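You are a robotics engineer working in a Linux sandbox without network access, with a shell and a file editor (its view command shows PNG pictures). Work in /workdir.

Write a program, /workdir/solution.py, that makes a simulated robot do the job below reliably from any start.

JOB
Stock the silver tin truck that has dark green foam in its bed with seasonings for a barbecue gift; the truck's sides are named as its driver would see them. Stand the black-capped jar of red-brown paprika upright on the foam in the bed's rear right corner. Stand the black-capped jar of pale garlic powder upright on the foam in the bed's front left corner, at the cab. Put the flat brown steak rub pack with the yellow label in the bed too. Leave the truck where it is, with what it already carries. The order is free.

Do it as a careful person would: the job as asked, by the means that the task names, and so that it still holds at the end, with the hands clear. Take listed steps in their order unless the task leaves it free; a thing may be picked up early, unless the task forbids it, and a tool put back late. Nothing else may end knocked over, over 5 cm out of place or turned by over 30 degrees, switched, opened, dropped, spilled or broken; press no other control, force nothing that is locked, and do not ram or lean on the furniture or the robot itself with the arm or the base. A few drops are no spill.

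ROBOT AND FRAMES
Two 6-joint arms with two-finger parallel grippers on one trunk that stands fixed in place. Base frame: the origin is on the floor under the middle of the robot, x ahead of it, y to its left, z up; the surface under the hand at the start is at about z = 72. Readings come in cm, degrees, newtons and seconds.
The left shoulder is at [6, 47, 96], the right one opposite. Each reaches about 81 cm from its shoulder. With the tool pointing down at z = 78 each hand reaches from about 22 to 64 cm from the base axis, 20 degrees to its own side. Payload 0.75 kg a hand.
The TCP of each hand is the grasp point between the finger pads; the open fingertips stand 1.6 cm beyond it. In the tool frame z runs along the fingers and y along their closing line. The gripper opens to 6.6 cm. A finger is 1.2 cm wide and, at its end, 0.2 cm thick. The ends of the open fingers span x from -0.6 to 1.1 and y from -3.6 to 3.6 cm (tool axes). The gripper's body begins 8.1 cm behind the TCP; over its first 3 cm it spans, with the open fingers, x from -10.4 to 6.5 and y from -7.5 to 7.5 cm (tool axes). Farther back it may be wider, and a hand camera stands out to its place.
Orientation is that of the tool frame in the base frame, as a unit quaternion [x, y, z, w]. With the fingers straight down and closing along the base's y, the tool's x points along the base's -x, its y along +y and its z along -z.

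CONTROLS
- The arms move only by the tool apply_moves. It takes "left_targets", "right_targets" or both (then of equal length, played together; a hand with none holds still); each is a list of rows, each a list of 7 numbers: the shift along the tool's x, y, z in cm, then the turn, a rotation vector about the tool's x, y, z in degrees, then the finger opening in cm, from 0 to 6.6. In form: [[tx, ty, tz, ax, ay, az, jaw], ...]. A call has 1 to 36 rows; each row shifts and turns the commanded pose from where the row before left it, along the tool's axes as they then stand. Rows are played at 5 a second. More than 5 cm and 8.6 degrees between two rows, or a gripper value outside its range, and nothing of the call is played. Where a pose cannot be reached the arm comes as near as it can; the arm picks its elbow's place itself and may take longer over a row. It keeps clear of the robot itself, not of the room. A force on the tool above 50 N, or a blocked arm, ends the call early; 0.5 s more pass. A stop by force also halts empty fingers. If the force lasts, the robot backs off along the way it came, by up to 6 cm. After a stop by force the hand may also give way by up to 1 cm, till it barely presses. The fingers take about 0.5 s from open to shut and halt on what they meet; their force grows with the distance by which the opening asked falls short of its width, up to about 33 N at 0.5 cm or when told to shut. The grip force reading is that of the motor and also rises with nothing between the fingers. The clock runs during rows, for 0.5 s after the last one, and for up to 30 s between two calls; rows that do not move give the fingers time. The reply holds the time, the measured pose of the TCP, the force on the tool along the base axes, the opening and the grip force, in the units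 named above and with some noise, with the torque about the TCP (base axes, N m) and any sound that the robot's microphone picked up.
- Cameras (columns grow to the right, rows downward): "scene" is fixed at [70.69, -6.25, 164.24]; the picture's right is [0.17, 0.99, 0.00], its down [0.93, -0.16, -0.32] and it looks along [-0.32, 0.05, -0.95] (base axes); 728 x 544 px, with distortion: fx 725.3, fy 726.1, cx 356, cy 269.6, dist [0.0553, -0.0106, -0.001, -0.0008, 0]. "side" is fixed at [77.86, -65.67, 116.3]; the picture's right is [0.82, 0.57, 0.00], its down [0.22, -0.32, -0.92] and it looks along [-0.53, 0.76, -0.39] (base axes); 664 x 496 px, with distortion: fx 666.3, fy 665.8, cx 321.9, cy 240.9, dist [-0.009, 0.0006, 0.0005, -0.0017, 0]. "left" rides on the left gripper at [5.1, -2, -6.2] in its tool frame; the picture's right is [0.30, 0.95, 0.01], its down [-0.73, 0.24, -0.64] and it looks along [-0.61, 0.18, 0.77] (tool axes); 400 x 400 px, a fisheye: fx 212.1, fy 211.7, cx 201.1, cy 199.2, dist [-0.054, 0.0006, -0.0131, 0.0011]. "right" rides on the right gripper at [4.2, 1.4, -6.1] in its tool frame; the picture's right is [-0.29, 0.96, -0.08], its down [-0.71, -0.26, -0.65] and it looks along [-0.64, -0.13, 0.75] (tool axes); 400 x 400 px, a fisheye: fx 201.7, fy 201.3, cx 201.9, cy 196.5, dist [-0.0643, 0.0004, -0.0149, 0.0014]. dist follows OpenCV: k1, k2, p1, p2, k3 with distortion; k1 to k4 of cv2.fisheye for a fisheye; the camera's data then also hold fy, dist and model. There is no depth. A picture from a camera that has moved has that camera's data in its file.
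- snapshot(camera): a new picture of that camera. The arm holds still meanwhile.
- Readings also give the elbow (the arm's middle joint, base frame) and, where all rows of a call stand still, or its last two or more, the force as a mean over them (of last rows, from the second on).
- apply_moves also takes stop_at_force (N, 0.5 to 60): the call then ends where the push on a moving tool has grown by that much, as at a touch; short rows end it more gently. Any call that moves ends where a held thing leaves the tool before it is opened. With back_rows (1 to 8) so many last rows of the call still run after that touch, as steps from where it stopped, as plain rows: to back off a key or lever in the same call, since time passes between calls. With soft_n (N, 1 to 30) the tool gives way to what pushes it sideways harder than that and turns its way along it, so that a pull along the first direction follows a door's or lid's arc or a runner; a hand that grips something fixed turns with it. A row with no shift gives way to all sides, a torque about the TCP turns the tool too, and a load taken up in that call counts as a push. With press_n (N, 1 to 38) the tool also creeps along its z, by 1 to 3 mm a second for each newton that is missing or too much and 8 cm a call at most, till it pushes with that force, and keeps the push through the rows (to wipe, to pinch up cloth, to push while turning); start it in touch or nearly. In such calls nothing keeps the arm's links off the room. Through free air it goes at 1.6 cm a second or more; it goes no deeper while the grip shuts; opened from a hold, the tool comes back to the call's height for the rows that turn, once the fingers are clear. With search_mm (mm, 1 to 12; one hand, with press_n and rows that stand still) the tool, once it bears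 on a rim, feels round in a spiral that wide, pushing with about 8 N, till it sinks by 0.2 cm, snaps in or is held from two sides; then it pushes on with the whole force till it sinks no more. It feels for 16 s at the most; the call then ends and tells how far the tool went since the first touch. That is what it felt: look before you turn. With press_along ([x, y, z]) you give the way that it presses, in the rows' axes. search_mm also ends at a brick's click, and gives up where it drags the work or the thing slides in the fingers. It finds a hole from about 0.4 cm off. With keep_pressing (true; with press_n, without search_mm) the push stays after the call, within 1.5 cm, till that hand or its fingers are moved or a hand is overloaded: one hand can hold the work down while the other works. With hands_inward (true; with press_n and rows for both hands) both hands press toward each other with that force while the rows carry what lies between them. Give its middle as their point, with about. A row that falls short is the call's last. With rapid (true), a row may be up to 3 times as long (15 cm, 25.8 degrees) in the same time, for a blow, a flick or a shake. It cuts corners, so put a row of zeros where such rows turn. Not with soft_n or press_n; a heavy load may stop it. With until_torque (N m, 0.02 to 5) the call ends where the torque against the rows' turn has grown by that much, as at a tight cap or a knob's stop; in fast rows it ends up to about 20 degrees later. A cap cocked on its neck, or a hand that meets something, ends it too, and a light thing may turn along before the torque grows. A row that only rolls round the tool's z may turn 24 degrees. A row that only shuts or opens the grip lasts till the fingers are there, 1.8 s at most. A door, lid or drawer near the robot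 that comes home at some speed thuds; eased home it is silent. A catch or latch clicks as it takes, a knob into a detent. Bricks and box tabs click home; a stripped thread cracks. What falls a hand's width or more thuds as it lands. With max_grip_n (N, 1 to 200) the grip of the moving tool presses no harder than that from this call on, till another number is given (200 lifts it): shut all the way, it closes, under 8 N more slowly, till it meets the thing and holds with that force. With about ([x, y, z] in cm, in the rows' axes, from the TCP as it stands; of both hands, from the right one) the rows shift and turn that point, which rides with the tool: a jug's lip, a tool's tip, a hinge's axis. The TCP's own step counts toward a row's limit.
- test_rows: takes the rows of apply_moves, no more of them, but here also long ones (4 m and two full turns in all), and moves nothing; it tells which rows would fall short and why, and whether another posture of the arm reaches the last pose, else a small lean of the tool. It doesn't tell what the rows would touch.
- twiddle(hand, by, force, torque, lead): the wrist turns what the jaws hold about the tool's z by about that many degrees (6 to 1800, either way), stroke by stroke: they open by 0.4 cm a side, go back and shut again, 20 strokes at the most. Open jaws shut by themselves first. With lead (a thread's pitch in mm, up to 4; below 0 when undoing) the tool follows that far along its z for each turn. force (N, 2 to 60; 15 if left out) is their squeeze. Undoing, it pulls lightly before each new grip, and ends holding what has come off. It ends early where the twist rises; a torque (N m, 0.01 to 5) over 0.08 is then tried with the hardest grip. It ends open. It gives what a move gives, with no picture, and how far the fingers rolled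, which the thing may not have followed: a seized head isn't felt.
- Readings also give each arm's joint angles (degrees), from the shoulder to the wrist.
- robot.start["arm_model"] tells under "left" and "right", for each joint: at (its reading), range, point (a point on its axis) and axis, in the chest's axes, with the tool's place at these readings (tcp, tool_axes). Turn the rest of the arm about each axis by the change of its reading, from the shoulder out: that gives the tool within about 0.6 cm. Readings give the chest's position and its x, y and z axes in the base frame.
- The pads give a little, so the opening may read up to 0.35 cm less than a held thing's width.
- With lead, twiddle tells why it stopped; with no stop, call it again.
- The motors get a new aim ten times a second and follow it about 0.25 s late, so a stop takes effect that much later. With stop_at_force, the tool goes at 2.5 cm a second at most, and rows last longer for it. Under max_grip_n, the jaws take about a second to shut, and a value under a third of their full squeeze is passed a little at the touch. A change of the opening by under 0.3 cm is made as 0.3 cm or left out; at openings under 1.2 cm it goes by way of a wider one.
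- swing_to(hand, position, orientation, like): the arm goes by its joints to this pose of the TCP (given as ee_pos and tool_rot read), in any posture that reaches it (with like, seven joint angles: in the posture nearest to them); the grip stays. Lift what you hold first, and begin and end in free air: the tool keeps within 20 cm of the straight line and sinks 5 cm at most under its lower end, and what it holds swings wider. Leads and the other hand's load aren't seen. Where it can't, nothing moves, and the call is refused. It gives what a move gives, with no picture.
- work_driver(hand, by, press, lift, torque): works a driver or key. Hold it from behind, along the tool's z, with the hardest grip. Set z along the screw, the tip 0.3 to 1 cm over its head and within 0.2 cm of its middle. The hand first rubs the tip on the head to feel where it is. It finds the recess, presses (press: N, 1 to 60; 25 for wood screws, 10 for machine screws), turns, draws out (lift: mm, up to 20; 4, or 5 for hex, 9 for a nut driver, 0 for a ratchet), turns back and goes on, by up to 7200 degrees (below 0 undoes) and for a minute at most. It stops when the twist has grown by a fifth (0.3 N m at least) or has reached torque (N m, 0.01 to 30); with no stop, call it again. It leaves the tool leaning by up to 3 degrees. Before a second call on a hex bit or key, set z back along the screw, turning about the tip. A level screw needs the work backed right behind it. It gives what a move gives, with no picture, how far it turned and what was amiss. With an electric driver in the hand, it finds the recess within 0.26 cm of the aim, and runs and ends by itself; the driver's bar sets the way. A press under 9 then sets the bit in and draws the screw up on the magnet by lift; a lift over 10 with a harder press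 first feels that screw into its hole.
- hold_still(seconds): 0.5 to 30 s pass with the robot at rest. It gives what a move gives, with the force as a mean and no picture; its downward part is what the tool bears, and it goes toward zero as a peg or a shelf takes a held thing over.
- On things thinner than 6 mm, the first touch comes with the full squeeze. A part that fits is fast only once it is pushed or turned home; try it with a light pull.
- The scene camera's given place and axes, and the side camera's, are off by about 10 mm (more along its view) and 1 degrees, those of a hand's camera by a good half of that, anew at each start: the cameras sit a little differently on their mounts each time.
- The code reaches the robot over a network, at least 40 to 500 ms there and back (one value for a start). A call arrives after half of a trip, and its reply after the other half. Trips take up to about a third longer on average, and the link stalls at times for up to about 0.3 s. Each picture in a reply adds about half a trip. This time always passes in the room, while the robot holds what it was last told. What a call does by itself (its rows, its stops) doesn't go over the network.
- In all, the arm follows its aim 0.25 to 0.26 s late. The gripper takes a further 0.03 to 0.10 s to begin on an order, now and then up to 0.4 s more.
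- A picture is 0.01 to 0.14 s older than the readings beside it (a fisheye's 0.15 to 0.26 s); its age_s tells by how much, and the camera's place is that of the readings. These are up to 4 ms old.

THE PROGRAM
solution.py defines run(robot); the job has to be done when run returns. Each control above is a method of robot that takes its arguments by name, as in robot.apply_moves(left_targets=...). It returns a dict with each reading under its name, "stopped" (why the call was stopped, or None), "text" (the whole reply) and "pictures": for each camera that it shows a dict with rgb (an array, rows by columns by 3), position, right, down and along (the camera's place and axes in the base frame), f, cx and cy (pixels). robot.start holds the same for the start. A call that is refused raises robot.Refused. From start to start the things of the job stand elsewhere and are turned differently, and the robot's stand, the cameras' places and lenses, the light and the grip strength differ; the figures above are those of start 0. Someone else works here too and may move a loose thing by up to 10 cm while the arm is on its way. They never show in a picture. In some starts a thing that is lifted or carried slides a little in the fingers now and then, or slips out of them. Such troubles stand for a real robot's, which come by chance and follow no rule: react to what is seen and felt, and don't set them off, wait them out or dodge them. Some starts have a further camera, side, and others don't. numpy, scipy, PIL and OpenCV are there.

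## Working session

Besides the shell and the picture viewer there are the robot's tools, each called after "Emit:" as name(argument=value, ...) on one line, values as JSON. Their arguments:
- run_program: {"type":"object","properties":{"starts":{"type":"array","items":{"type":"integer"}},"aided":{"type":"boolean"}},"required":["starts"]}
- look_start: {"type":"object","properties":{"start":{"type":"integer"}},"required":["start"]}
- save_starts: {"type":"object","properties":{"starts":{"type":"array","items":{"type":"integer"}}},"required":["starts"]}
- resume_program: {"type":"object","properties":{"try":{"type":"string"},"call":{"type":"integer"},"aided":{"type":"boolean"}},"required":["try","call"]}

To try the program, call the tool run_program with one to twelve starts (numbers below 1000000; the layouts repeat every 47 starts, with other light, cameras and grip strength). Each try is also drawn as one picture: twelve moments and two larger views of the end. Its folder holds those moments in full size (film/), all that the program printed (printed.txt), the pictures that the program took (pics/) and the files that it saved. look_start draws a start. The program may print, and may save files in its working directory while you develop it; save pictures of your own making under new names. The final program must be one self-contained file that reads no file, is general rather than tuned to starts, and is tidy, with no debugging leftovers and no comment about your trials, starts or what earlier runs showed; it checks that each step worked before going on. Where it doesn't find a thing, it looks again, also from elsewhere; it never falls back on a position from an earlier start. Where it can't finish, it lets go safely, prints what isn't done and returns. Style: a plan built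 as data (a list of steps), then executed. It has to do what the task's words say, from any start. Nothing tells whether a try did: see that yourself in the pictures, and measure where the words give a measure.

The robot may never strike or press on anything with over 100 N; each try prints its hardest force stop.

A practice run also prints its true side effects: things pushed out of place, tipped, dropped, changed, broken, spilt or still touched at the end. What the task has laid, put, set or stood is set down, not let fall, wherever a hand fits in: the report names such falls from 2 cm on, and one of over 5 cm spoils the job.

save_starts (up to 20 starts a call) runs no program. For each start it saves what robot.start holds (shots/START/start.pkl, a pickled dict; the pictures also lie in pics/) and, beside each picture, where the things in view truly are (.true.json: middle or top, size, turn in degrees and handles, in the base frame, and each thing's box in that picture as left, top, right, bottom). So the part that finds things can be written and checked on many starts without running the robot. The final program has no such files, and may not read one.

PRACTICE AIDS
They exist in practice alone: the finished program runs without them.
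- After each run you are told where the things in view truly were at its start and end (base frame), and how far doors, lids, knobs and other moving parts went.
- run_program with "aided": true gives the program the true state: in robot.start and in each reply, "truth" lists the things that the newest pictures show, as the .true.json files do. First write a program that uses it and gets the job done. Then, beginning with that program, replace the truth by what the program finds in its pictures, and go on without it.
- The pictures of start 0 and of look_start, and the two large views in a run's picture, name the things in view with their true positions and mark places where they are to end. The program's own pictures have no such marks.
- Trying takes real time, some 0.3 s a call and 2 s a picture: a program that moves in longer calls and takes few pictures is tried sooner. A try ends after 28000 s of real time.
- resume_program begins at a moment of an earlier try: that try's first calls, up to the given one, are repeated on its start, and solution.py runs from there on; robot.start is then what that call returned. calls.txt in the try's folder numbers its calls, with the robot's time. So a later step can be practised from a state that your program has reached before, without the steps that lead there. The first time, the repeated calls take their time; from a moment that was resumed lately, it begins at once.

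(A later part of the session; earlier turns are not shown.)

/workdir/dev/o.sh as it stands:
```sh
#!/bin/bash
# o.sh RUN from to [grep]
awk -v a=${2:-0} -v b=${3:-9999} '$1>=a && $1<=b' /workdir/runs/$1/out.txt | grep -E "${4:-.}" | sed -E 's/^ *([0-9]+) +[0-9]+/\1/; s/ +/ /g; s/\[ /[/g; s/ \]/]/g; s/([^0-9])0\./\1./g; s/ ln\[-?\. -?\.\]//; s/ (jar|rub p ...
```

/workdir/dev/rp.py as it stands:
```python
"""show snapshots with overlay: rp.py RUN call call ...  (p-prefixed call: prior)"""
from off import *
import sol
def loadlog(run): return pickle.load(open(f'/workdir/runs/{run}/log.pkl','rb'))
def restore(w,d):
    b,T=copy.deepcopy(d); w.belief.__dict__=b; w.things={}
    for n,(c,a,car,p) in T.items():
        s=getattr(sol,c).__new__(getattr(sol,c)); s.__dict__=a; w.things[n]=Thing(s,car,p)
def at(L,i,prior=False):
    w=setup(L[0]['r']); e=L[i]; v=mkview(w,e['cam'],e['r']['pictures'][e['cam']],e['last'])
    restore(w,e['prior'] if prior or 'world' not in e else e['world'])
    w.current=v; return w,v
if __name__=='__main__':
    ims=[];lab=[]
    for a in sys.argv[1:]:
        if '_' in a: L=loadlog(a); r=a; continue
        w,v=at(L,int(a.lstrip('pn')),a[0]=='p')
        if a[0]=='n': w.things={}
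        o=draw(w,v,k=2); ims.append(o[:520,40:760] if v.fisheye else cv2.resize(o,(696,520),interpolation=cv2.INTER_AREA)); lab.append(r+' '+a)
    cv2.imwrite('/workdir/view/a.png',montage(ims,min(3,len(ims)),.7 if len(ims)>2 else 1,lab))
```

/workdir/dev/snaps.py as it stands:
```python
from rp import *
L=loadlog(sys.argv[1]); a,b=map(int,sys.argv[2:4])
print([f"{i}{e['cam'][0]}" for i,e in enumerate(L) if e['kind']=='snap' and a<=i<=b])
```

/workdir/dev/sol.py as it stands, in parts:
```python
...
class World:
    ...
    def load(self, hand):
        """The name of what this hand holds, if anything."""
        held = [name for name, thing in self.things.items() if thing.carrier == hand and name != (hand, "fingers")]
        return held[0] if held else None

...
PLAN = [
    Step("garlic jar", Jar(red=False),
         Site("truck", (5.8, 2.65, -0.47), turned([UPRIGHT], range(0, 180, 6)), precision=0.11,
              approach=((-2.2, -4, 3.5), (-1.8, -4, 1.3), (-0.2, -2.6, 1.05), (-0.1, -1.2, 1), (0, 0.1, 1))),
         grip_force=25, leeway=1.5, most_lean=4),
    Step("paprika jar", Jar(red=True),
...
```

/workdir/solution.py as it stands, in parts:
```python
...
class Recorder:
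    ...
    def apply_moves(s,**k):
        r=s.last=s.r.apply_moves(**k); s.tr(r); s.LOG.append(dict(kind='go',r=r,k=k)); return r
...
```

Emit:
run_program(starts=[114,6,11,17,21,27], aided=true)

```text
start 114: the program ran to its end; ended at 645 s after 222 calls; force stops 0; side effects: none; picture: runs/016_start114/film.png
truly, at the start (base frame, cm): paprika jar middle [49.7, -25.7, 74.5], turned 6.0 degrees; truck bed's rear right corner top [48.3, 2.9, 74.1], turned -89.0 degrees; garlic jar middle [41.5, 14.0, 74.2], turned 64.0 degrees; truck bed's front left corner top [53.5, -7.7, 73.9], turned -89.0 degrees; steak rub pack middle [31.1, -20.6, 74.1], turned 158.0 degrees; gift truck bed top [50.8, -2.1, 74.3], turned -89.0 degrees; jar cap middle [49.7, -25.7, 78.6], turned 6.0 degrees; jar cap middle [41.5, 14.0, 78.1], turned 64.0 degrees; gift truck front right wheel middle [44.7, -16.7, 72.3], turned to -0.0 degrees (shut 0.0, open 360.0); tin gift truck middle [50.9, -7.3, 76.1], turned -89.0 degrees; paper shred tuft middle [52.0, -32.2, 70.8]; gift truck front left wheel middle [57.6, -16.4, 72.3], turned to -0.0 degrees (shut 0.0, open 360.0); paper shred tuft middle [56.1, -4.9, 76.4]; gift truck rear right wheel middle [44.2, 2.0, 72.3], turned to -0.0 degrees (shut 0.0, open 360.0); mint candy bar middle [46.8, -42.9, 70.5], turned -98.0 degrees; lemon candy bar middle [54.2, 0.6, 76.8], turned -20.0 degrees
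truly, at the end (base frame, cm): paprika jar middle [48.9, 3.6, 78.7], turned -23.0 degrees; truck bed's rear right corner top [48.9, 3.2, 74.0], turned -90.0 degrees; garlic jar middle [53.9, -7.6, 78.2], turned -94.0 degrees; truck bed's front left corner top [53.9, -7.6, 73.9], turned -90.0 degrees; steak rub pack middle [49.3, -4.2, 78.6], turned -151.0 degrees; gift truck bed top [51.3, -1.9, 74.3], turned -90.0 degrees; box lid middle [54.3, 59.0, 78.8], turned -91.0 degrees; wooden heart middle [44.3, -50.5, 70.1], turned -120.0 degrees; mint candy bar middle [46.8, -42.9, 70.5], turned -98.0 degrees; wooden heart middle [51.9, -50.3, 70.1], turned -103.0 degrees; glue gun switch middle [60.5, -65.3, 79.0], slid to 0.0 (shut 0.0, open 0.8); paper shred tuft middle [52.0, -32.2, 70.8]; hot glue stick middle [62.0, -64.7, 78.0], turned 50.0 degrees; hot glue stick middle [65.0, -52.9, 75.2], turned -178.0 degrees; hot glue stick middle [66.5, -51.3, 75.2], turned 92.0 degrees; hot glue stick middle [66.7, -54.5, 75.2], turned -88.0 degrees
truly, parts that move: gift truck front right wheel turns from 0 (shut) to 360 (open) degrees: -0 at the start, -5.7 to 6.6 on the way, -5.7 at the end; gift truck front left wheel turns from 0 (shut) to 360 (open) degrees: -0 at the start, -3.6 to 16.4 on the way, 5.8 at the end; gift truck rear right wheel turns from 0 (shut) to 360 (open) degrees: -0 at the start, -6.5 to 2.6 on the way, -6.5 at the end; glue gun switch slides from 0 (shut) to 8 (open) mm: 0 at the start, 0 to 0 on the way, 0 at the end; gift truck rear left wheel turns from 0 (shut) to 360 (open) degrees: -0 at the start, -5.1 to 8 on the way, -5.1 at the end; glue gun trigger turns from 0 (shut) to 26 (open) degrees: -0 at the start, -0 to -0 on the way,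 -0 at the end
Setback: the held thing left the tool.

start 6: the program ran to its end; ended at 2472 s after 707 calls; force stops 0; side effects: paprika jar tipped; paprika jar was dropped, not set down; picture: runs/016_start6/film.png
truly, at the start (base frame, cm): paprika jar middle [45.0, -20.6, 78.1], turned 146.0 degrees; truck bed's rear right corner top [45.0, 16.9, 78.2], turned -85.0 degrees; garlic jar middle [36.4, 28.2, 78.4], turned -83.0 degrees; truck bed's front left corner top [51.0, 6.2, 78.0], turned -85.0 degrees; steak rub pack middle [35.5, -18.6, 78.2], turned -32.0 degrees; gift truck bed top [47.9, 11.9, 78.5], turned -85.0 degrees; jar cap middle [45.0, -20.6, 81.8], turned 146.0 degrees; gift truck front right wheel middle [42.4, -3.6, 76.4], turned to 0.0 degrees (shut 0.0, open 360.0); tin gift truck middle [48.3, 6.5, 80.3], turned -85.0 degrees; jar cap middle [36.4, 28.2, 82.4], turned -83.0 degrees; paper shred tuft middle [54.4, -19.9, 74.8]; gift truck rear right wheel middle [40.8, 15.7, 76.4], turned to 0.0 degrees (shut 0.0, open 360.0); mint candy bar middle [49.2, -29.6, 74.5], turned -89.0 degrees; gift truck front left wheel middle [55.8, -2.4, 76.4], turned to 0.0 degrees (shut 0.0, open 360.0); lemon candy bar middle [51.3, 14.9, 81.0], turned 175.0 degrees; cocoa candy bar middle [51.4, 13.1, 81.0], turned 175.0 degrees
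truly, at the end (base frame, cm): paprika jar middle [53.5, -23.6, 75.8], turned -97.0 degrees; truck bed's rear right corner top [45.0, 16.7, 78.2], turned -85.0 degrees; garlic jar middle [51.0, 6.0, 82.5], turned -69.0 degrees; truck bed's front left corner top [51.0, 6.0, 78.0], turned -85.0 degrees; steak rub pack middle [45.9, 9.2, 82.8], turned 37.0 degrees; gift truck bed top [47.9, 11.6, 78.5], turned -85.0 degrees; wooden heart middle [50.7, -39.0, 74.2], turned -105.0 degrees; mint candy bar middle [49.2, -29.6, 74.5], turned -89.0 degrees; glue gun switch middle [68.0, -52.5, 83.3], slid to 0.0 (shut 0.0, open 0.9); wooden heart middle [59.6, -42.7, 74.2], turned -110.0 degrees; hot glue stick middle [65.9, -35.8, 79.4], turned -125.0 degrees; hot glue stick middle [65.4, -33.5, 79.4], turned 146.0 degrees; hot glue stick middle [69.5, -51.7, 82.2], turned 59.0 degrees; hot glue gun middle [67.4, -53.0, 79.0], turned 33.0 degrees; cherry candy bar middle [59.4, -29.4, 74.5], turned -72.0 degrees; hot glue stick middle [68.2, -35.3, 79.4], turned -34.0 degrees
truly, parts that move: gift truck front right wheel turns from 0 (shut) to 360 (open) degrees: 0 at the start, 0 to 5.7 on the way, 5.6 at the end; gift truck rear right wheel turns from 0 (shut) to 360 (open) degrees: 0 at the start, 0 to 5.7 on the way, 5.6 at the end; gift truck front left wheel turns from 0 (shut) to 360 (open) degrees: 0 at the start, 0 to 5.7 on the way, 5.6 at the end; glue gun switch slides from 0 (shut) to 9 (open) mm: 0 at the start, 0 to 0 on the way, 0 at the end; gift truck rear left wheel turns from 0 (shut) to 360 (open) degrees: 0 at the start, 0 to 5.7 on the way, 5.6 at the end; glue gun trigger turns from 0 (shut) to 26 (open) degrees: -0 at the start, -0 to -0 on the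 way, -0 at the end
Setback: the held thing left the tool.
Setback: the held thing left the tool.
Setback: the paprika jar was not found.
Setback: the paprika jar was not found.
Setback: the paprika jar was not found.
Setback: the paprika jar was not found.
Setback: the paprika jar was not found.
Setback: the paprika jar was not found.
Setback: the paprika jar was not found.
Setback: the paprika jar was not found.
Setback: the held thing left the tool.
Not done: the paprika jar is not in its place.

start 11: the program ran to its end; ended at 3720 s after 981 calls; force stops 0; side effects: steak rub on the floor; steak rub was dropped, not set down; picture: runs/016_start11/film.png
truly, at the start (base frame, cm): paprika jar middle [45.8, -23.6, 77.2], turned 12.0 degrees; truck bed's rear right corner top [48.5, 15.6, 77.0], turned -71.0 degrees; garlic jar middle [36.9, 25.6, 77.2], turned -80.0 degrees; truck bed's front left corner top [56.9, 6.9, 76.8], turned -71.0 degrees; steak rub pack middle [39.8, -13.6, 77.2], turned 114.0 degrees; gift truck bed top [52.5, 11.5, 77.3], turned -71.0 degrees; jar cap middle [36.9, 25.6, 81.1], turned -80.0 degrees; jar cap middle [45.8, -23.6, 81.2], turned 12.0 degrees; gift truck rear right wheel middle [44.8, 13.5, 75.2], turned to 0.0 degrees (shut 0.0, open 360.0); lemon candy bar middle [55.1, 15.2, 79.8], turned 31.0 degrees; cocoa candy bar middle [55.6, 13.5, 79.8], turned 31.0 degrees; floral foam block middle [52.5, 11.5, 75.8], turned -71.0 degrees; paper shred tuft middle [54.7, 18.0, 77.8]; paper shred tuft middle [58.6, 10.4, 79.4]; gift truck rear left wheel middle [57.3, 17.8, 75.2], turned to 0.0 degrees (shut 0.0, open 360.0); tin gift truck middle [54.2, 6.5, 79.0], turned -71.0 degrees
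truly, at the end (base frame, cm): paprika jar middle [48.8, 15.3, 81.5], turned 85.0 degrees; truck bed's rear right corner top [48.7, 15.3, 77.0], turned -71.0 degrees; garlic jar middle [57.0, 6.6, 81.2], turned -101.0 degrees; truck bed's front left corner top [57.0, 6.6, 76.8], turned -71.0 degrees; steak rub pack middle [20.3, -48.3, 1.3], turned -42.0 degrees; gift truck bed top [52.6, 11.3, 77.3], turned -71.0 degrees; wooden heart middle [55.1, -40.7, 73.0], turned -69.0 degrees; mint candy bar middle [50.0, -32.5, 73.3], turned -93.0 degrees; wooden heart middle [61.0, -44.2, 73.0], turned -93.0 degrees; jar cap middle [48.7, 15.3, 85.4], turned 85.0 degrees; hot glue stick middle [70.2, -55.7, 81.0], turned 56.0 degrees; hot glue gun middle [68.0, -56.8, 77.8], turned 29.0 degrees; glue gun trigger middle [68.1, -56.8, 76.2], turned to -0.0 degrees (shut 0.0, open 26.0); paper shred tuft middle [57.3, -23.5, 73.7]; glue gun board middle [64.7, -58.8, 72.9], turned -89.0 degrees; hot glue stick middle [72.0, -37.1, 78.2], turned 149.0 degrees
truly, parts that move: gift truck rear right wheel turns from 0 (shut) to 360 (open) degrees: 0 at the start, 0 to 8.3 on the way, 5.6 at the end; gift truck rear left wheel turns from 0 (shut) to 360 (open) degrees: 0 at the start, 0 to 9.3 on the way, 5.6 at the end; glue gun trigger turns from 0 (shut) to 26 (open) degrees: -0 at the start, -0 to -0 on the way, -0 at the end; glue gun switch slides from 0 (shut) to 9 (open) mm: 0 at the start, 0 to 0 on the way, 0 at the end; gift truck front left wheel turns from 0 (shut) to 360 (open) degrees: 0 at the start, 0 to 9.3 on the way, 5.6 at the end; gift truck front right wheel turns from 0 (shut) to 360 (open) degrees: 0 at the start, 0 to 5.6 on the way, 5.6 at the end
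Setback: the held thing left the tool.
Setback: the held thing left the tool.
Setback: the left arm was stopped (stopped in row 1 (left hand): the held thing left the tool; the commanded pose is now the measured one).
Setback: the left arm was stopped (stopped in row 8 (left hand): the held thing left the tool; the commanded pose is now the measured one).
Setback: the steak rub pack was not found.
Setback: the steak rub pack was not found.
Setback: the steak rub pack was not found.
Setback: the steak rub pack was not found.
Setback: the steak rub pack was not found.
Not done: the steak rub pack is not in its place.

start 17: the program ran to its end; ended at 796 s after 311 calls; force stops 0; side effects: none; picture: runs/016_start17/film.png
truly, at the start (base frame, cm): paprika jar middle [41.0, -28.2, 77.4], turned -57.0 degrees; truck bed's rear right corner top [49.3, 6.8, 77.0], turned -94.0 degrees; garlic jar middle [38.0, 22.5, 77.2], turned 112.0 degrees; truck bed's front left corner top [53.6, -4.6, 76.8], turned -94.0 degrees; steak rub pack middle [26.5, -12.1, 77.2], turned 47.0 degrees; gift truck bed top [51.4, 1.4, 77.3], turned -94.0 degrees; jar cap middle [41.0, -28.2, 81.4], turned -57.0 degrees; jar cap middle [38.0, 22.5, 81.2], turned 112.0 degrees; gift truck front right wheel middle [43.7, -12.9, 75.2], turned to 0.0 degrees (shut 0.0, open 360.0); tin gift truck middle [51.0, -4.0, 79.1], turned -94.0 degrees; gift truck rear right wheel middle [45.1, 6.2, 75.2], turned to 0.0 degrees (shut 0.0, open 360.0); lemon candy bar middle [55.2, 3.8, 79.8], turned -7.0 degrees; paper shred tuft middle [53.0, -30.8, 73.7]; cocoa candy bar middle [55.1, 2.0, 79.8], turned -7.0 degrees; mint candy bar middle [45.6, -37.3, 73.4], turned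 -147.0 degrees; paper shred tuft middle [56.6, -2.1, 79.5]
truly, at the end (base frame, cm): paprika jar middle [49.7, 7.1, 81.6], turned -77.0 degrees; truck bed's rear right corner top [49.4, 6.6, 77.0], turned -94.0 degrees; garlic jar middle [53.7, -4.8, 81.3], turned 155.0 degrees; truck bed's front left corner top [53.7, -4.8, 76.8], turned -94.0 degrees; steak rub pack middle [49.4, -0.5, 81.8], turned 33.0 degrees; gift truck bed top [51.4, 1.2, 77.3], turned -94.0 degrees; wooden heart middle [43.3, -48.1, 73.0], turned -45.0 degrees; mint candy bar middle [45.6, -37.3, 73.4], turned -147.0 degrees; stick-on gift bow middle [51.3, 45.0, 73.7], turned -59.0 degrees; cherry candy bar middle [53.2, -44.7, 73.4], turned -101.0 degrees; paper shred tuft middle [53.0, -30.8, 73.7]; glue gun switch middle [61.4, -64.9, 82.1], slid to 0.0 (shut 0.0, open 0.9); wooden heart middle [58.4, -52.4, 73.0], turned -88.0 degrees; hot glue stick middle [62.9, -64.3, 81.0], turned 50.0 degrees; hot glue stick middle [67.9, -49.1, 78.2], turned 142.0 degrees; hot glue stick middle [68.2, -51.5, 78.2], turned -127.0 degrees
truly, parts that move: gift truck front right wheel turns from 0 (shut) to 360 (open) degrees: 0 at the start, 0 to 5.6 on the way, 5.6 at the end; gift truck rear right wheel turns from 0 (shut) to 360 (open) degrees: 0 at the start, 0 to 5.5 on the way, 5.5 at the end; glue gun switch slides from 0 (shut) to 9 (open) mm: 0 at the start, 0 to 0 on the way, 0 at the end; gift truck rear left wheel turns from 0 (shut) to 360 (open) degrees: 0 at the start, 0 to 5.6 on the way, 5.5 at the end; gift truck front left wheel turns from 0 (shut) to 360 (open) degrees: 0 at the start, 0 to 5.5 on the way, 5.5 at the end
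Setback: the garlic jar is no longer where it was.
Setback: the paprika jar is no longer where it was.
Setback: the held thing left the tool.
Setback: the steak rub pack is no longer where it was.

start 21: the program ran to its end; ended at 608 s after 235 calls; force stops 0; side effects: none; picture: runs/016_start21/film.png
truly, at the start (base frame, cm): paprika jar middle [38.7, -20.7, 77.6], turned -91.0 degrees; truck bed's rear right corner top [43.6, 10.3, 77.2], turned -88.0 degrees; garlic jar middle [36.0, 26.8, 77.4], turned -40.0 degrees; truck bed's front left corner top [49.1, -0.6, 77.1], turned -88.0 degrees; steak rub pack middle [34.4, -8.9, 77.4], turned 122.0 degrees; gift truck bed top [46.2, 5.1, 77.5], turned -88.0 degrees; jar cap middle [36.0, 26.8, 81.4], turned -40.0 degrees; gift truck rear right wheel middle [39.4, 9.2, 75.4], turned to -0.0 degrees (shut 0.0, open 360.0); lemon candy bar middle [49.8, 7.9, 80.1], turned -20.0 degrees; cocoa candy bar middle [49.8, 6.2, 80.1], turned 8.0 degrees; jar cap middle [38.7, -20.7, 81.8], turned -91.0 degrees; paper shred tuft middle [50.2, 10.9, 78.0]; floral foam block middle [46.2, 5.1, 76.1], turned -88.0 degrees; paper shred tuft middle [51.7, 2.3, 79.7]; gift truck front right wheel middle [40.2, -10.0, 75.4], turned to -0.0 degrees (shut 0.0, open 360.0); gift truck rear left wheel middle [52.7, 9.8, 75.4], turned to -0.0 degrees (shut 0.0, open 360.0)
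truly, at the end (base frame, cm): paprika jar middle [43.6, 10.5, 81.9], turned -17.0 degrees; truck bed's rear right corner top [43.6, 10.0, 77.2], turned -87.0 degrees; garlic jar middle [49.3, -0.9, 81.5], turned -43.0 degrees; truck bed's front left corner top [49.2, -0.9, 77.0], turned -87.0 degrees; steak rub pack middle [44.0, 2.2, 82.0], turned 147.0 degrees; gift truck bed top [46.2, 4.9, 77.5], turned -88.0 degrees; wooden heart middle [44.7, -47.1, 73.2], turned -125.0 degrees; stick-on gift bow middle [51.9, 46.8, 73.9], turned -98.0 degrees; mint candy bar middle [46.1, -33.8, 73.5], turned -79.0 degrees; cherry candy bar middle [56.0, -37.5, 73.5], turned -44.0 degrees; wooden heart middle [57.1, -49.5, 73.2], turned -111.0 degrees; glue gun switch middle [63.6, -59.8, 82.4], slid to 0.0 (shut 0.0, open 0.9); hot glue stick middle [64.4, -39.4, 78.4], turned -146.0 degrees; hot glue stick middle [65.1, -58.9, 81.3], turned 57.0 degrees; paper shred tuft middle [51.4, -26.7, 73.9]; hot glue stick middle [64.9, -37.1, 78.4], turned 124.0 degrees
truly, parts that move: gift truck rear right wheel turns from 0 (shut) to 360 (open) degrees: -0 at the start, -0 to 5.6 on the way, 5.5 at the end; gift truck front right wheel turns from 0 (shut) to 360 (open) degrees: -0 at the start, -0 to 5.6 on the way, 5.5 at the end; gift truck rear left wheel turns from 0 (shut) to 360 (open) degrees: -0 at the start, -0 to 5.6 on the way, 5.5 at the end; glue gun switch slides from 0 (shut) to 9 (open) mm: 0 at the start, 0 to 0 on the way, 0 at the end; gift truck front left wheel turns from 0 (shut) to 360 (open) degrees: -0 at the start, -0 to 5.5 on the way, 5.5 at the end
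Setback: the paprika jar is no longer where it was.
Setback: the steak rub pack is no longer where it was.

start 27: the program ran to its end; ended at 661 s after 258 calls; force stops 0; side effects: none; picture: runs/016_start27/film.png
truly, at the start (base frame, cm): paprika jar middle [39.2, -11.5, 78.5], turned -85.0 degrees; truck bed's rear right corner top [46.0, 18.7, 78.6], turned -85.0 degrees; garlic jar middle [29.1, 44.6, 78.7], turned -123.0 degrees; truck bed's front left corner top [52.2, 8.0, 78.4], turned -85.0 degrees; steak rub pack middle [28.8, -14.4, 78.8], turned -57.0 degrees; gift truck bed top [49.0, 13.6, 78.9], turned -85.0 degrees; jar cap middle [39.2, -11.5, 82.2], turned -85.0 degrees; gift truck front right wheel middle [43.7, -1.9, 76.7], turned to 0.0 degrees (shut 0.0, open 360.0); tin gift truck middle [49.5, 8.2, 80.6], turned -85.0 degrees; lemon candy bar middle [52.4, 16.7, 81.4], turned 55.0 degrees; gift truck rear right wheel middle [41.9, 17.4, 76.7], turned to 0.0 degrees (shut 0.0, open 360.0); cocoa candy bar middle [52.6, 14.9, 81.4], turned 57.0 degrees; paper shred tuft middle [52.7, 19.6, 79.3]; gift truck front left wheel middle [57.1, -0.7, 76.7], turned to 0.0 degrees (shut 0.0, open 360.0); paper shred tuft middle [54.7, 11.1, 81.0]; paper shred tuft middle [52.1, -21.0, 75.2]
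truly, at the end (base frame, cm): paprika jar middle [46.3, 18.7, 82.8], turned -33.0 degrees; truck bed's rear right corner top [46.2, 18.5, 78.5], turned -85.0 degrees; garlic jar middle [52.4, 7.7, 82.9], turned 63.0 degrees; truck bed's front left corner top [52.4, 7.8, 78.4], turned -85.0 degrees; steak rub pack middle [47.2, 10.9, 83.4], turned 36.0 degrees; wooden heart middle [49.2, -44.5, 74.5], turned -95.0 degrees; stick-on gift bow middle [45.3, 56.0, 75.2], turned -126.0 degrees; box lid middle [40.2, 69.4, 83.6], turned -84.0 degrees; mint candy bar middle [48.0, -31.9, 74.9], turned -57.0 degrees; jar cap middle [46.2, 18.8, 86.6], turned -33.0 degrees; wooden heart middle [56.5, -38.5, 74.5], turned -136.0 degrees; gift box middle [40.2, 69.4, 78.9], turned -84.0 degrees; nougat multipack middle [59.3, 40.8, 75.0], turned 5.0 degrees; hot glue stick middle [68.1, -52.4, 82.6], turned 60.0 degrees; foil heart bag middle [62.6, 47.4, 75.4], turned 5.0 degrees; hot glue stick middle [67.4, -39.8, 79.7], turned 115.0 degrees
truly, parts that move: gift truck front right wheel turns from 0 (shut) to 360 (open) degrees: 0 at the start, -0.3 to 3.4 on the way, 3.4 at the end; gift truck rear right wheel turns from 0 (shut) to 360 (open) degrees: 0 at the start, -5.5 to 0 on the way, -4.2 at the end; gift truck front left wheel turns from 0 (shut) to 360 (open) degrees: 0 at the start, 0 to 1.1 on the way, 1.1 at the end; glue gun switch slides from 0 (shut) to 9 (open) mm: 0 at the start, 0 to 0 on the way, 0 at the end; gift truck rear left wheel turns from 0 (shut) to 360 (open) degrees: 0 at the start, -0.4 to 5.3 on the way, 5.3 at the end; glue gun trigger turns from 0 (shut) to 26 (open) degrees: -0 at the start, -0 to -0 on the way, -0 at the end
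Setback: the held thing left the tool.
Setback: the held thing left the tool.
```

```bash
cd /workdir/dev && grep -h -E 'faults|mem' ../runs/016*/out.txt; W=150 ./o.sh 016_start11 100 420 | grep -v -E 'settle|trk tru' | sed -n '/pick steak/,$p' | head -70
```

```text
  0    0 faults gar:mid pap:low ste:slide
981 3720 mem 1202 cpu 1356
  0    0 faults gar:low pap:slide ste:slide
222  645 mem 414 cpu 114
  0    0 faults gar:moved pap:low ste:moved
311  796 mem 433 cpu 117
  0    0 faults gar:slide pap:moved ste:moved
235  608 mem 422 cpu 91
  0    0 faults gar:slide pap:low ste:mid
258  661 mem 422 cpu 95
  0    0 faults gar:mid pap:mid ste:low
707 2472 mem 1009 cpu 891
283 > pick steak
288 trk ste l .48 [.48 .45 .46] est[19.22 -20.32 -4.53] ln0 err[-.15 -.11 .07] tilt0 low-4.6
290 trk ste l .50 [.5 .54 .55] est[19.19 -20.34 -4.54] ln0 err[-.18 -.13 .06] tilt0 low-4.6
292 trk ste l .64 [.64 .59 .59] est[19.14 -20.26 -4.53] ln0 err[-.23 -.05 .07] tilt0 low-4.6
298 pat ste .90 [.2 .1 .1 .3 -.2 -1.6] est[19.25 -20.14 -2.44] ln1 err[-.25 -.06 .06] tilt1 low-2.5
298 > put_down left
298 FAULT slide steak 7.60
300 !! the left arm was stopped (stopped in row 1 (left hand): the held thing left the tool; the commanded pose is now the measured one)
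301 > let_go left
304 > locate steak
314 find ste [.78 .57 .53 .81 3.52 2.44 3.49 .18 .93 1.01 .25 .48] est[22.7 -22.76 -3.86] ln90 err[.1 .12 .14] tilt90 low-4.6
319 insp ste r 1.63 [1.63 1.63 1.64 1.64] est[22.67 -22.93 -3.87] ln90 err[.06 -.08 .13] tilt90 low-4.6 [1. 4.]
319 grip ste ideal 1.16 left -55 6.76 1.22
319 grip ste 6.29 right 55 8.16 3.75
319 grip ste 5.89 right 55 8.16 3.75
319 > pick steak
323 trk ste r .77 [.77 .78 .78] est[22.73 -22.83 -3.86] ln90 err[.13 .04 .14] tilt90 low-4.6
325 trk ste r .71 [.71 .72 .7] est[22.72 -22.79 -3.88] ln90 err[.12 .08 .12] tilt90 low-4.6
327 trk ste r .70 [.7 .7 .69] est[22.78 -22.76 -3.89] ln90 err[.18 .12 .11] tilt90 low-4.6
332 pat ste .97 est[22.75 -22.59 -1.89] ln90 err[.17 .05 -.01] tilt90 low-2.6
332 > put_down right
337 pat ste .90 est[3.3 -24.24 3.47] ln0 err[-.03 .16 .07] tilt0 low3.4
339 pat ste .89 est[3.64 -24.3 -1.13] ln0 err[-.02 .14 .07] tilt1 low-1.2
341 pat ste .89 est[3.53 -24.15 -3.01] ln0 err[.03 .09 .09] tilt0 low-3.1
344 pat ste .89 est[3.47 -24.1 -4.47] ln0 err[. .16 .03] tilt1 low-4.6
344 > let_go right table
348 pat ste .91 est[3.45 -24.17 -4.42] ln0 err[-.01 .16 .18] tilt0 low-4.6
348 grip ste ideal .06 left 25 7.19 1.22
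348 grip ste .16 left 25 7.19 1.22
348 > pick steak
354 trk ste l .62 [.62 .64 .64] est[3.32 -24.27 -4.53] ln0 err[-.14 .09 .07] tilt0 low-4.6
357 trk ste l .46 [.46 .44 .46] est[3.3 -24.26 -4.52] ln0 err[-.16 .09 .08] tilt0 low-4.6
359 trk ste l .50 [.5 .54 .53] est[3.32 -24.21 -4.53] ln0 err[-.14 .15 .07] tilt0 low-4.6
363 pat ste .91 [. .1 -. . -.5 -.] est[3.45 -24.21 -2.57] ln1 err[-.19 .08 .13] tilt0 low-2.7
363 > put_down left
364 !! the left arm was stopped (stopped in row 8 (left hand): the held thing left the tool; the commanded pose is now the measured one)
365 > let_go left
368 > locate steak
378 find ste [.31 . . .16 . .57 .25 .22 .6 .45 .32 .] est[-18.82 -23.28 -2.78] ln90 err[-60.38 25.26 73.22] tilt90 low-76.6
388 insp ste l .00 [. . . .] est[-18.81 -23.29 -2.78] ln90 err[-60.38 25.25 73.22] tilt90 low-76.6 [2. 4.]
393 find ste [. .43 .17 .53 .72 1.29 1.38 .37 .6 .86 .48 .46] est[-23.29 -23.05 -3.95] ln90 err[-64.84 25.51 72.05] tilt90 low-76.6
403 insp ste l .00 [.1 .1 .21 .2] est[-23.33 -23.01 -3.95] ln90 err[-64.89 25.54 72.05] tilt90 low-76.6 [2. 4.]
408 find ste [.41 . .17 . 1.29 1.37 .69 .93 . .26 .38 .] est[-22.25 -23.26 -3.64] ln90 err[-63.8 25.3 72.36] tilt90 low-76.6
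415 insp ste l .00 [. . . .] est[-22.29 -23.22 -3.65] ln90 err[-63.84 25.33 72.35] tilt90 low-76.6 [2. 4.]
418 find ste [.41 . .22 .53 1.29 1.35 .23 .68 . .6 .38 .] est[-22.25 -23.26 -3.64] ln90 err[-63.8 25.3 72.36] tilt90 low-76.6
```

```bash
cd /workdir/dev && W=150 ./o.sh 016_start6 60 300 'FAULT|find|insp|!!' | head -24
```

```text
62 insp pap r 1.65 [1.65 1.62 1.65 1.63] est[32.14 -5.59 -4.64] ln0 err[.01 .13 -.04] tilt0 low-4.6 [-6. -5.]
62 find gar [3.51 . . .34 . . .46 .46] est[-17.27 -10.11 -4.61] ln0 err[-.03 -.08 -.01] tilt0 low-4.6
71 insp gar l .92 [.92 .89 .92 .89] est[-17.24 -10.09 -4.62] ln0 err[. -.05 -.02] tilt0 low-4.6 [2. 2.]
83 FAULT mid garlic 8.24
84 !! the held thing left the tool
100 find gar [. . . . 1.78 . . .] est[-23.21 -9.27 -2.76] ln90 err[.08 -.06 -.16] tilt90 low-4.8
107 insp gar l .97 [.97 .94 .97 .98] est[-23.27 -9.19 -2.68] ln90 err[.01 .02 -.08] tilt90 low-4.8 [1. 2.]
142 insp gar r 1.10 [1.09 1.1 1.09 1.09] est[9.91 -17.79 -4.56] ln1 err[-.03 .1 .04] tilt0 low-4.6 [2. 1.]
192 FAULT mid paprika 8.49
193 !! the held thing left the tool
208 find pap [. . . . . . . .17] est[32.99 -7.28 -2.63] ln90 err[-1.1 -5.85 .07] tilt90 low-4.9
213 insp pap r .00 [. . . .] est[32.99 -7.28 -2.63] ln90 err[-1.1 -5.85 .07] tilt90 low-4.9 [-7. -5.]
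216 find pap [. . . . . . . .] 
218 find pap [. . . . . . . .] 
223 find pap [. . . . . . . .] 
227 find pap [. . . . . . . .] 
232 find pap [.28 . . . . . . .] est[-12.58 -28.93 -4.61] ln0 err[-48.13 -31.44 2.29] tilt90 low-4.9
237 insp pap l .00 [. . . .] est[-12.62 -28.9 -4.61] ln0 err[-48.17 -31.41 2.29] tilt90 low-4.9 [-7. -5.]
240 find pap [. .31 . . . . . .] est[-15.98 -29.28 -4.61] ln0 err[-51.53 -31.79 2.29] tilt90 low-4.9
247 insp pap l .00 [. . . .] est[-16.04 -29.22 -4.61] ln0 err[-51.59 -31.73 2.29] tilt90 low-4.9 [-7. -5.]
252 find pap [. . . . . . . .] 
257 find pap [. . . . . . . .] 
262 find pap [. . . . . . . .] 
267 !! the paprika was not found
```

```bash
cd /workdir/dev && cat > q.py <<'E'
from rp import *
L=loadlog(sys.argv[1]); n=[s.name for s in PLAN if s.name.startswith(sys.argv[2])][0]
for rg in sys.argv[3:]:
  a,b=map(int,rg.split('-'))
  for i in range(a,b+1):
    e=L[i]; r=e['r']; t=[(t['centre'],t['tilt']) for t in r.get('truth',[]) if t['name']==n]
    if e['kind']=='go':
        h=[k for k in e['k'] if 'targets' in k][0][:-8]; rows=np.array(e['k'][h+'_targets'])
        print(i,r['time_s'],h[0],len(rows),round(rows[-1,6],1),e['k'].get('max_grip_n',''),r[h+'_ee_pos'],r[h+'_opening'],r[h+'_gripper_force'],t,[l for l in r['text'].split('\n') if 'sound' in l or 'hear' in l])
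    else: print(i,e['cam'],t)
E
OMP_NUM_THREADS=1 python3 q.py 016_start11 ste 295-302 360-372;  OMP_NUM_THREADS=1 python3 rp.py 016_start11 363 016_start6 n201 n206 n208 n211 n213 2>&1 | tail -1; python3 snaps.py 016_start6 193 230
```

```text
295 715.5 l 3 3.8  [41.19, -12.49, 80.01] 3.82 0.0 [([39.8, -13.6, 77.2], 0)] []
296 719.2 l 6 0.0 12 [41.26, -12.53, 80.2] 1.17 10.5 [([39.9, -13.6, 77.3], 2)] []
297 721.1 l 6 0.0  [41.31, -12.6, 82.23] 1.17 10.8 [([40.0, -13.6, 79.3], 1)] []
298 left [([40.0, -13.6, 79.3], 1)]
299 724.3 l 5 0.0  [41.05, -12.66, 87.76] 0.9 0.0 [([39.9, -14.9, 79.2], 14)] []
300 725.3 l 2 0 1 [41.11, -12.66, 87.95] 0.0 25.6 [([38.7, -22.0, 73.3], 90)] []
301 726.7 l 3 0.0  [41.11, -12.66, 87.95] 0.0 25.4 [([38.7, -22.0, 73.3], 90)] []
302 728.2 l 3 2.4  [41.11, -12.65, 87.95] 2.42 0.1 [([38.7, -22.0, 73.3], 90)] []
360 871.1 l 3 3.8  [31.45, 0.6, 80.62] 3.78 0.0 [([30.7, 0.1, 77.2], 0)] []
361 874.8 l 6 0.0 12 [31.35, 0.67, 80.62] 1.21 10.6 [([30.7, 0.1, 77.2], 0)] []
362 876.7 l 6 0.0  [31.36, 0.55, 82.52] 1.21 10.3 [([30.8, 0.0, 79.1], 0)] []
363 left [([30.8, 0.0, 79.1], 0)]
364 881.0 l 11 0.0  [31.35, 0.39, 93.71] 0.0 25.6 [([18.2, -43.9, 2.6], 92)] ['heard: thud, thud, thud']
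365 882.4 l 3 0.0  [31.3, 0.43, 93.71] 0.0 26.3 [([20.3, -48.3, 1.3], 90)] []
366 883.9 l 3 2.4  [31.22, 0.48, 93.7] 2.42 0.1 [([20.3, -48.3, 1.3], 90)] []
367 886.6 l 10 2.4  [31.27, 0.42, 99.2] 2.42 0.1 [([20.3, -48.3, 1.3], 90)] []
368 887.7 l 1 6.6  [31.28, 0.43, 99.34] 6.59 0.0 [([20.3, -48.3, 1.3], 90)] []
369 889.2 l 4 6.6  [31.16, 0.49, 102.6] 6.59 0.1 [([20.3, -48.3, 1.3], 90)] []
370 894.1 l 21 6.6  [39.03, 45.66, 102.15] 6.59 0.1 [([20.3, -48.3, 1.3], 90)] []
371 scene [([20.3, -48.3, 1.3], 90)]
372 left [([20.3, -48.3, 1.3], 90)]
KeyError: 'cam'
['200s', '201l', '202r', '205r', '208r', '211r', '213r', '216r', '218r', '223l', '227r']
```

```bash
cd /workdir/dev && grep -l -r "left the tool" ../runs/*/printed.txt ../runs/*/out.txt ../runs/*/calls.txt | grep -v 016; python3 - <<'E'
import pickle,glob,numpy as np
for f in sorted(glob.glob('../runs/0*/log.pkl')):
    try: L=pickle.load(open(f,'rb'))
    except Exception as e: continue
    if not isinstance(L,list): continue
    o=[]; t0=None
    for i,e in enumerate(L):
        if not isinstance(e,dict) or e.get('kind')!='go' or 'k' not in e: continue
        r=e['r']; ks=[k for k in e['k'] if 'targets' in k]
        if not ks: continue
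        h=ks[0][:-8]; j=e['k'][ks[0]][-1][6]
        if j==0 and t0 is None: t0=r['time_s']; w0=r[h+'_opening']; F=[]; lost=None
        if j==0:
            if r[h+'_opening']>w0-.25: F.append(r[h+'_gripper_force'])
            elif lost is None: lost=round(r['time_s']-t0,1)
        if j>0 and t0 is not None:
            if w0<2 or lost: o.append(f"{h[0]}{w0}:{min(F):.0f}-{max(F):.0f}"+(f' LOST@{lost}' if lost else ''))
            t0=None
    if o: print(f[8:-8],*o)
E
```

```text
../runs/010_start3/printed.txt
../runs/010_start3/out.txt
010_start0 r1.08:7-13
010_start1 r1.14:11-12
010_start3 r1.11:11-11 LOST@5.9
010_start8 r1.15:8-10
011_start0 r1.08:13-14
011_start1 r1.14:12-13
011_start3 r1.17:10-11
011_start8 l1.2:11-12
014_start16 r1.18:10-11
014_start19 r1.14:10-11
014_start2 l1.15:11-12
014_start32 r1.1:10-11 r1.1:10-11
014_start4 r1.12:10-11
014_start5 r1.12:10-11
014_start9 l1.12:10-12
015_start104 l1.08:11-12
015_start114 r1.07:13-14
015_start116 r1.12:10-11
015_start119 r1.19:11-12
015_start120 r1.11:10-12
015_start122 r1.11:11-12
015_start123 r1.17:10-11
015_start125 l1.06:14-14
016_start11 l3.98:23-23 LOST@7.7 r4.02:22-23 LOST@7.4 l1.17:10-11 LOST@5.1 l1.21:10-11 LOST@6.2
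016_start114 r1.07:13-14
016_start17 r4.11:24-25 LOST@6.2 r1.11:11-12
016_start21 l1.09:12-13
016_start27 l3.8:20-20 LOST@6.2 l1.19:10-11 LOST@6.8 r1.19:11-12
016_start6 l4.02:24-24 LOST@6.5 r3.75:24-25 LOST@6.6 r1.17:10-10 LOST@6.8 r1.17:10-11
```

```bash
cd /workdir/dev && cp ../solution.py keep.py && python3 - <<'E'
import pickle,numpy as np
L=pickle.load(open('../runs/016_start11/log.pkl','rb'))
rows=np.round(L[364]['k']['left_targets'],4).tolist(); print(np.round(rows,2)[:,:6]); print(np.round(L[299]['k']['left_targets'],2)[:,:6])
open('../solution.py','w').write(f'''
ROWS={rows}
def show(r): print(r['time_s'],r['left_ee_pos'],r['left_opening'],r['left_gripper_force'],(r['stopped'] or '')[:30],[(t['centre'],t['tilt']) for t in r.get('truth',[]) if t['name']=='steak rub pack'])
def run(robot):
    for i in range(0,len(ROWS),2):
        r=robot.apply_moves(left_targets=ROWS[i:i+2]); show(r)
        if r['stopped']: break
''')
E
W=110 ./o.sh 016_start11 60 283 'pat|FAULT' | grep -E 'FAULT|\[.*\[.*\[' | head
```

```text
[[ 0.    0.   -0.   -0.    0.    0.  ]
 [-0.21 -0.05 -0.35  0.06 -0.07  0.07]
 [-0.4   0.05 -1.14  0.01 -0.19 -0.1 ]
 [-0.88 -0.18 -1.59  0.2  -0.2   0.22]
 [-1.08 -0.23 -1.94  0.22 -0.14  0.26]
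 [-1.15 -0.25 -2.06  0.18 -0.03  0.25]
 [-1.24 -0.4  -1.83  0.25  0.1   0.44]
 [-0.87 -0.2  -1.57  0.05  0.15  0.15]
 [-0.56 -0.13 -1.02  0.01  0.13  0.08]
 [-0.18 -0.03 -0.36 -0.01  0.05  0.01]
 [ 0.    0.   -0.    0.    0.    0.  ]]
[[ 0.   -0.   -0.    0.   -0.   -0.  ]
 [-0.25 -0.07 -0.32  0.06  0.    0.04]
 [-0.71 -0.18 -0.91  0.13  0.01  0.08]
 [-1.09 -0.23 -1.4   0.18  0.01  0.12]
 [-1.33 -0.33 -1.72  0.23  0.02  0.19]]
81 FAULT mid garlic 8.16
145 pat gar .39 [. -.1 -.3 . 7.5 .2] est[3.83 -23.98 -3.06] ln0 err[-.09 .23 .09] tilt1 low-3.2
152 pat gar .35 [-.1 . -. -2.7 -6.2 18.2] est[3.67 -23.84 -4.43] ln0 err[-.08 .19 .12] tilt0 low-4.6
171 pat gar .94 [-. .1 -. .2 -.2 -.1] est[3.52 -23.94 -2.65] ln0 err[-.23 .11 .1] tilt1 low-2.8
194 pat gar .68 [-.1 . -. .1 .6 .1] est[5.64 2.62 -.29] ln0 err[-.23 -.04 .26] tilt0 low-.5
208 FAULT low paprika 3.86
240 pat pap .95 [-.1 -.1 -.1 -.3 -.2 .2] est[32.93 -17.8 -2.66] ln0 err[-.08 -.07 .14] tilt1 low-2.8
269 pat pap .92 [. -.1 .1 -.3 .4 .6] est[3.03 -23.93 -2.9] ln1 err[-.19 -.01 -.] tilt1 low-2.9
```

Emit:
resume_program(try="016_start11", call=363, aided=true)

```text
start 11: the program ran to its end; ended at 881 s after 3 calls; force stops 0; side effects: steak rub was dropped, not set down; steak rub pack was let fall 8 cm into its place; picture: runs/017_start11/film.png
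truly, at the start (base frame, cm): paprika jar middle [45.8, -23.6, 77.2], turned 12.0 degrees; truck bed's rear right corner top [48.5, 15.6, 77.0], turned -71.0 degrees; garlic jar middle [36.9, 25.6, 77.2], turned -80.0 degrees; truck bed's front left corner top [56.9, 6.9, 76.8], turned -71.0 degrees; steak rub pack middle [39.8, -13.6, 77.2], turned 114.0 degrees; gift truck bed top [52.5, 11.5, 77.3], turned -71.0 degrees; jar cap middle [36.9, 25.6, 81.1], turned -80.0 degrees; jar cap middle [45.8, -23.6, 81.2], turned 12.0 degrees; gift truck rear right wheel middle [44.8, 13.5, 75.2], turned to 0.0 degrees (shut 0.0, open 360.0); lemon candy bar middle [55.1, 15.2, 79.8], turned 31.0 degrees; cocoa candy bar middle [55.6, 13.5, 79.8], turned 31.0 degrees; floral foam block middle [52.5, 11.5, 75.8], turned -71.0 degrees; paper shred tuft middle [54.7, 18.0, 77.8]; paper shred tuft middle [58.6, 10.4, 79.4]; gift truck rear left wheel middle [57.3, 17.8, 75.2], turned to 0.0 degrees (shut 0.0, open 360.0); tin gift truck middle [54.2, 6.5, 79.0], turned -71.0 degrees
truly, at the end (base frame, cm): paprika jar middle [48.8, 15.3, 81.5], turned 85.0 degrees; truck bed's rear right corner top [48.7, 15.3, 77.0], turned -71.0 degrees; garlic jar middle [57.0, 6.6, 81.2], turned -101.0 degrees; truck bed's front left corner top [57.0, 6.6, 76.8], turned -71.0 degrees; steak rub pack middle [34.1, -7.1, 73.3], turned 33.0 degrees; gift truck bed top [52.6, 11.3, 77.3], turned -71.0 degrees; gift truck rear right wheel middle [44.9, 13.2, 75.2], turned to 5.6 degrees (shut 0.0, open 360.0); gift truck front right wheel middle [51.1, -4.8, 75.2], turned to 5.6 degrees (shut 0.0, open 360.0); jar cap middle [48.7, 15.3, 85.4], turned 85.0 degrees; floral foam block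 middle [52.7, 11.2, 75.8], turned -71.0 degrees; jar cap middle [57.0, 6.6, 85.2], turned -101.0 degrees; tin gift truck middle [54.3, 6.2, 79.0], turned -71.0 degrees; cocoa candy bar middle [55.8, 13.2, 79.8], turned 105.0 degrees; lemon candy bar middle [55.2, 14.9, 79.8], turned 105.0 degrees; paper shred tuft middle [58.6, 10.2, 79.4]; paper shred tuft middle [54.8, 17.8, 77.7]
truly, parts that move: gift truck rear right wheel turns from 0 (shut) to 360 (open) degrees: 0 at the start, 0 to 8.3 on the way, 5.6 at the end; gift truck rear left wheel turns from 0 (shut) to 360 (open) degrees: 0 at the start, 0 to 9.3 on the way, 5.6 at the end; glue gun trigger turns from 0 (shut) to 26 (open) degrees: -0 at the start, -0 to -0 on the way, -0 at the end; gift truck front left wheel turns from 0 (shut) to 360 (open) degrees: 0 at the start, 0 to 9.3 on the way, 5.6 at the end; gift truck front right wheel turns from 0 (shut) to 360 (open) degrees: 5.6 at the start, 5.6 to 5.6 on the way, 5.6 at the end
878.8 [31.25, 0.46, 82.84] 1.17 10.0  [([30.6, -0.1, 79.4], 0)]
879.9 [31.19, 0.52, 85.88] 1.25 0.2  [([30.6, 0.0, 81.7], 2)]
881.1 [31.17, 0.59, 86.5] 0.0 26.4 stopped in row 1 (left hand):  [([34.1, -7.1, 73.3], 90)]
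```

```bash
cd /workdir && sed -i 's/ROWS\[i:i+2\])/ROWS[i:i+2],max_grip_n=200)/' solution.py && cat >> solution.py <<'E'
    for i in range(6): show(robot.apply_moves(left_targets=[[0]*7]*5))
E
```

```text
(no output)
```

Emit:
resume_program(try="016_start11", call=363, aided=true)

```text
start 11: the program ran to its end; ended at 894 s after 12 calls; force stops 0; side effects: steak rub is still touched; picture: runs/018_start11/film.png
truly, at the start (base frame, cm): paprika jar middle [45.8, -23.6, 77.2], turned 12.0 degrees; truck bed's rear right corner top [48.5, 15.6, 77.0], turned -71.0 degrees; garlic jar middle [36.9, 25.6, 77.2], turned -80.0 degrees; truck bed's front left corner top [56.9, 6.9, 76.8], turned -71.0 degrees; steak rub pack middle [39.8, -13.6, 77.2], turned 114.0 degrees; gift truck bed top [52.5, 11.5, 77.3], turned -71.0 degrees; jar cap middle [36.9, 25.6, 81.1], turned -80.0 degrees; jar cap middle [45.8, -23.6, 81.2], turned 12.0 degrees; gift truck rear right wheel middle [44.8, 13.5, 75.2], turned to 0.0 degrees (shut 0.0, open 360.0); lemon candy bar middle [55.1, 15.2, 79.8], turned 31.0 degrees; cocoa candy bar middle [55.6, 13.5, 79.8], turned 31.0 degrees; floral foam block middle [52.5, 11.5, 75.8], turned -71.0 degrees; paper shred tuft middle [54.7, 18.0, 77.8]; paper shred tuft middle [58.6, 10.4, 79.4]; gift truck rear left wheel middle [57.3, 17.8, 75.2], turned to 0.0 degrees (shut 0.0, open 360.0); tin gift truck middle [54.2, 6.5, 79.0], turned -71.0 degrees
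truly, at the end (base frame, cm): paprika jar middle [48.8, 15.3, 81.5], turned 85.0 degrees; truck bed's rear right corner top [48.7, 15.3, 77.0], turned -71.0 degrees; garlic jar middle [57.0, 6.6, 81.2], turned -101.0 degrees; truck bed's front left corner top [57.0, 6.6, 76.8], turned -71.0 degrees; steak rub pack middle [30.9, 0.0, 91.2], turned 63.0 degrees; gift truck bed top [52.6, 11.3, 77.3], turned -71.0 degrees; jar cap middle [48.7, 15.3, 85.4], turned 85.0 degrees; gift truck rear right wheel middle [44.9, 13.2, 75.2], turned to 5.6 degrees (shut 0.0, open 360.0); jar cap middle [57.0, 6.6, 85.2], turned -101.0 degrees; gift truck front right wheel middle [51.1, -4.8, 75.2], turned to 5.6 degrees (shut 0.0, open 360.0); floral foam block middle [52.7, 11.2, 75.8], turned -71.0 degrees; tin gift truck middle [54.3, 6.2, 79.0], turned -71.0 degrees; cocoa candy bar middle [55.8, 13.2, 79.8], turned 105.0 degrees; lemon candy bar middle [55.2, 14.9, 79.8], turned 105.0 degrees; mint candy bar middle [50.0, -32.5, 73.3], turned -93.0 degrees; wooden heart middle [55.1, -40.7, 73.0], turned -69.0 degrees
truly, parts that move: gift truck rear right wheel turns from 0 (shut) to 360 (open) degrees: 0 at the start, 0 to 5.6 on the way, 5.6 at the end; gift truck rear left wheel turns from 0 (shut) to 360 (open) degrees: 0 at the start, 0 to 0 on the way, 0 at the end; gift truck front right wheel turns from 0 (shut) to 360 (open) degrees: 5.6 at the start, 5.6 to 5.6 on the way, 5.6 at the end
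878.8 [31.33, 0.47, 82.88] 1.13 32.9  [([30.7, -0.1, 79.5], 0)]
879.9 [31.16, 0.51, 85.9] 1.21 0.4  [([30.6, 0.0, 82.5], 1)]
881.0 [31.03, 0.51, 90.49] 1.09 32.6  [([30.6, 0.0, 85.9], 4)]
882.1 [31.07, 0.6, 94.51] 1.09 33.3  [([30.7, 0.0, 89.7], 4)]
883.3 [31.12, 0.62, 96.18] 1.09 33.1  [([30.8, 0.0, 91.1], 4)]
884.1 [31.16, 0.6, 96.27] 1.09 33.1  [([30.9, 0.0, 91.2], 4)]
885.8 [31.16, 0.6, 96.27] 1.09 33.0  [([30.9, 0.0, 91.2], 4)]
887.6 [31.16, 0.6, 96.27] 1.09 32.9  [([30.9, 0.0, 91.2], 4)]
889.3 [31.16, 0.6, 96.28] 1.09 33.0  [([30.9, 0.0, 91.2], 4)]
891.0 [31.16, 0.6, 96.28] 1.09 33.2  [([30.9, 0.0, 91.2], 4)]
892.7 [31.16, 0.6, 96.28] 1.09 32.5  [([30.9, 0.0, 91.2], 4)]
894.4 [31.16, 0.6, 96.28] 1.09 32.7  [([30.9, 0.0, 91.2], 4)]
```

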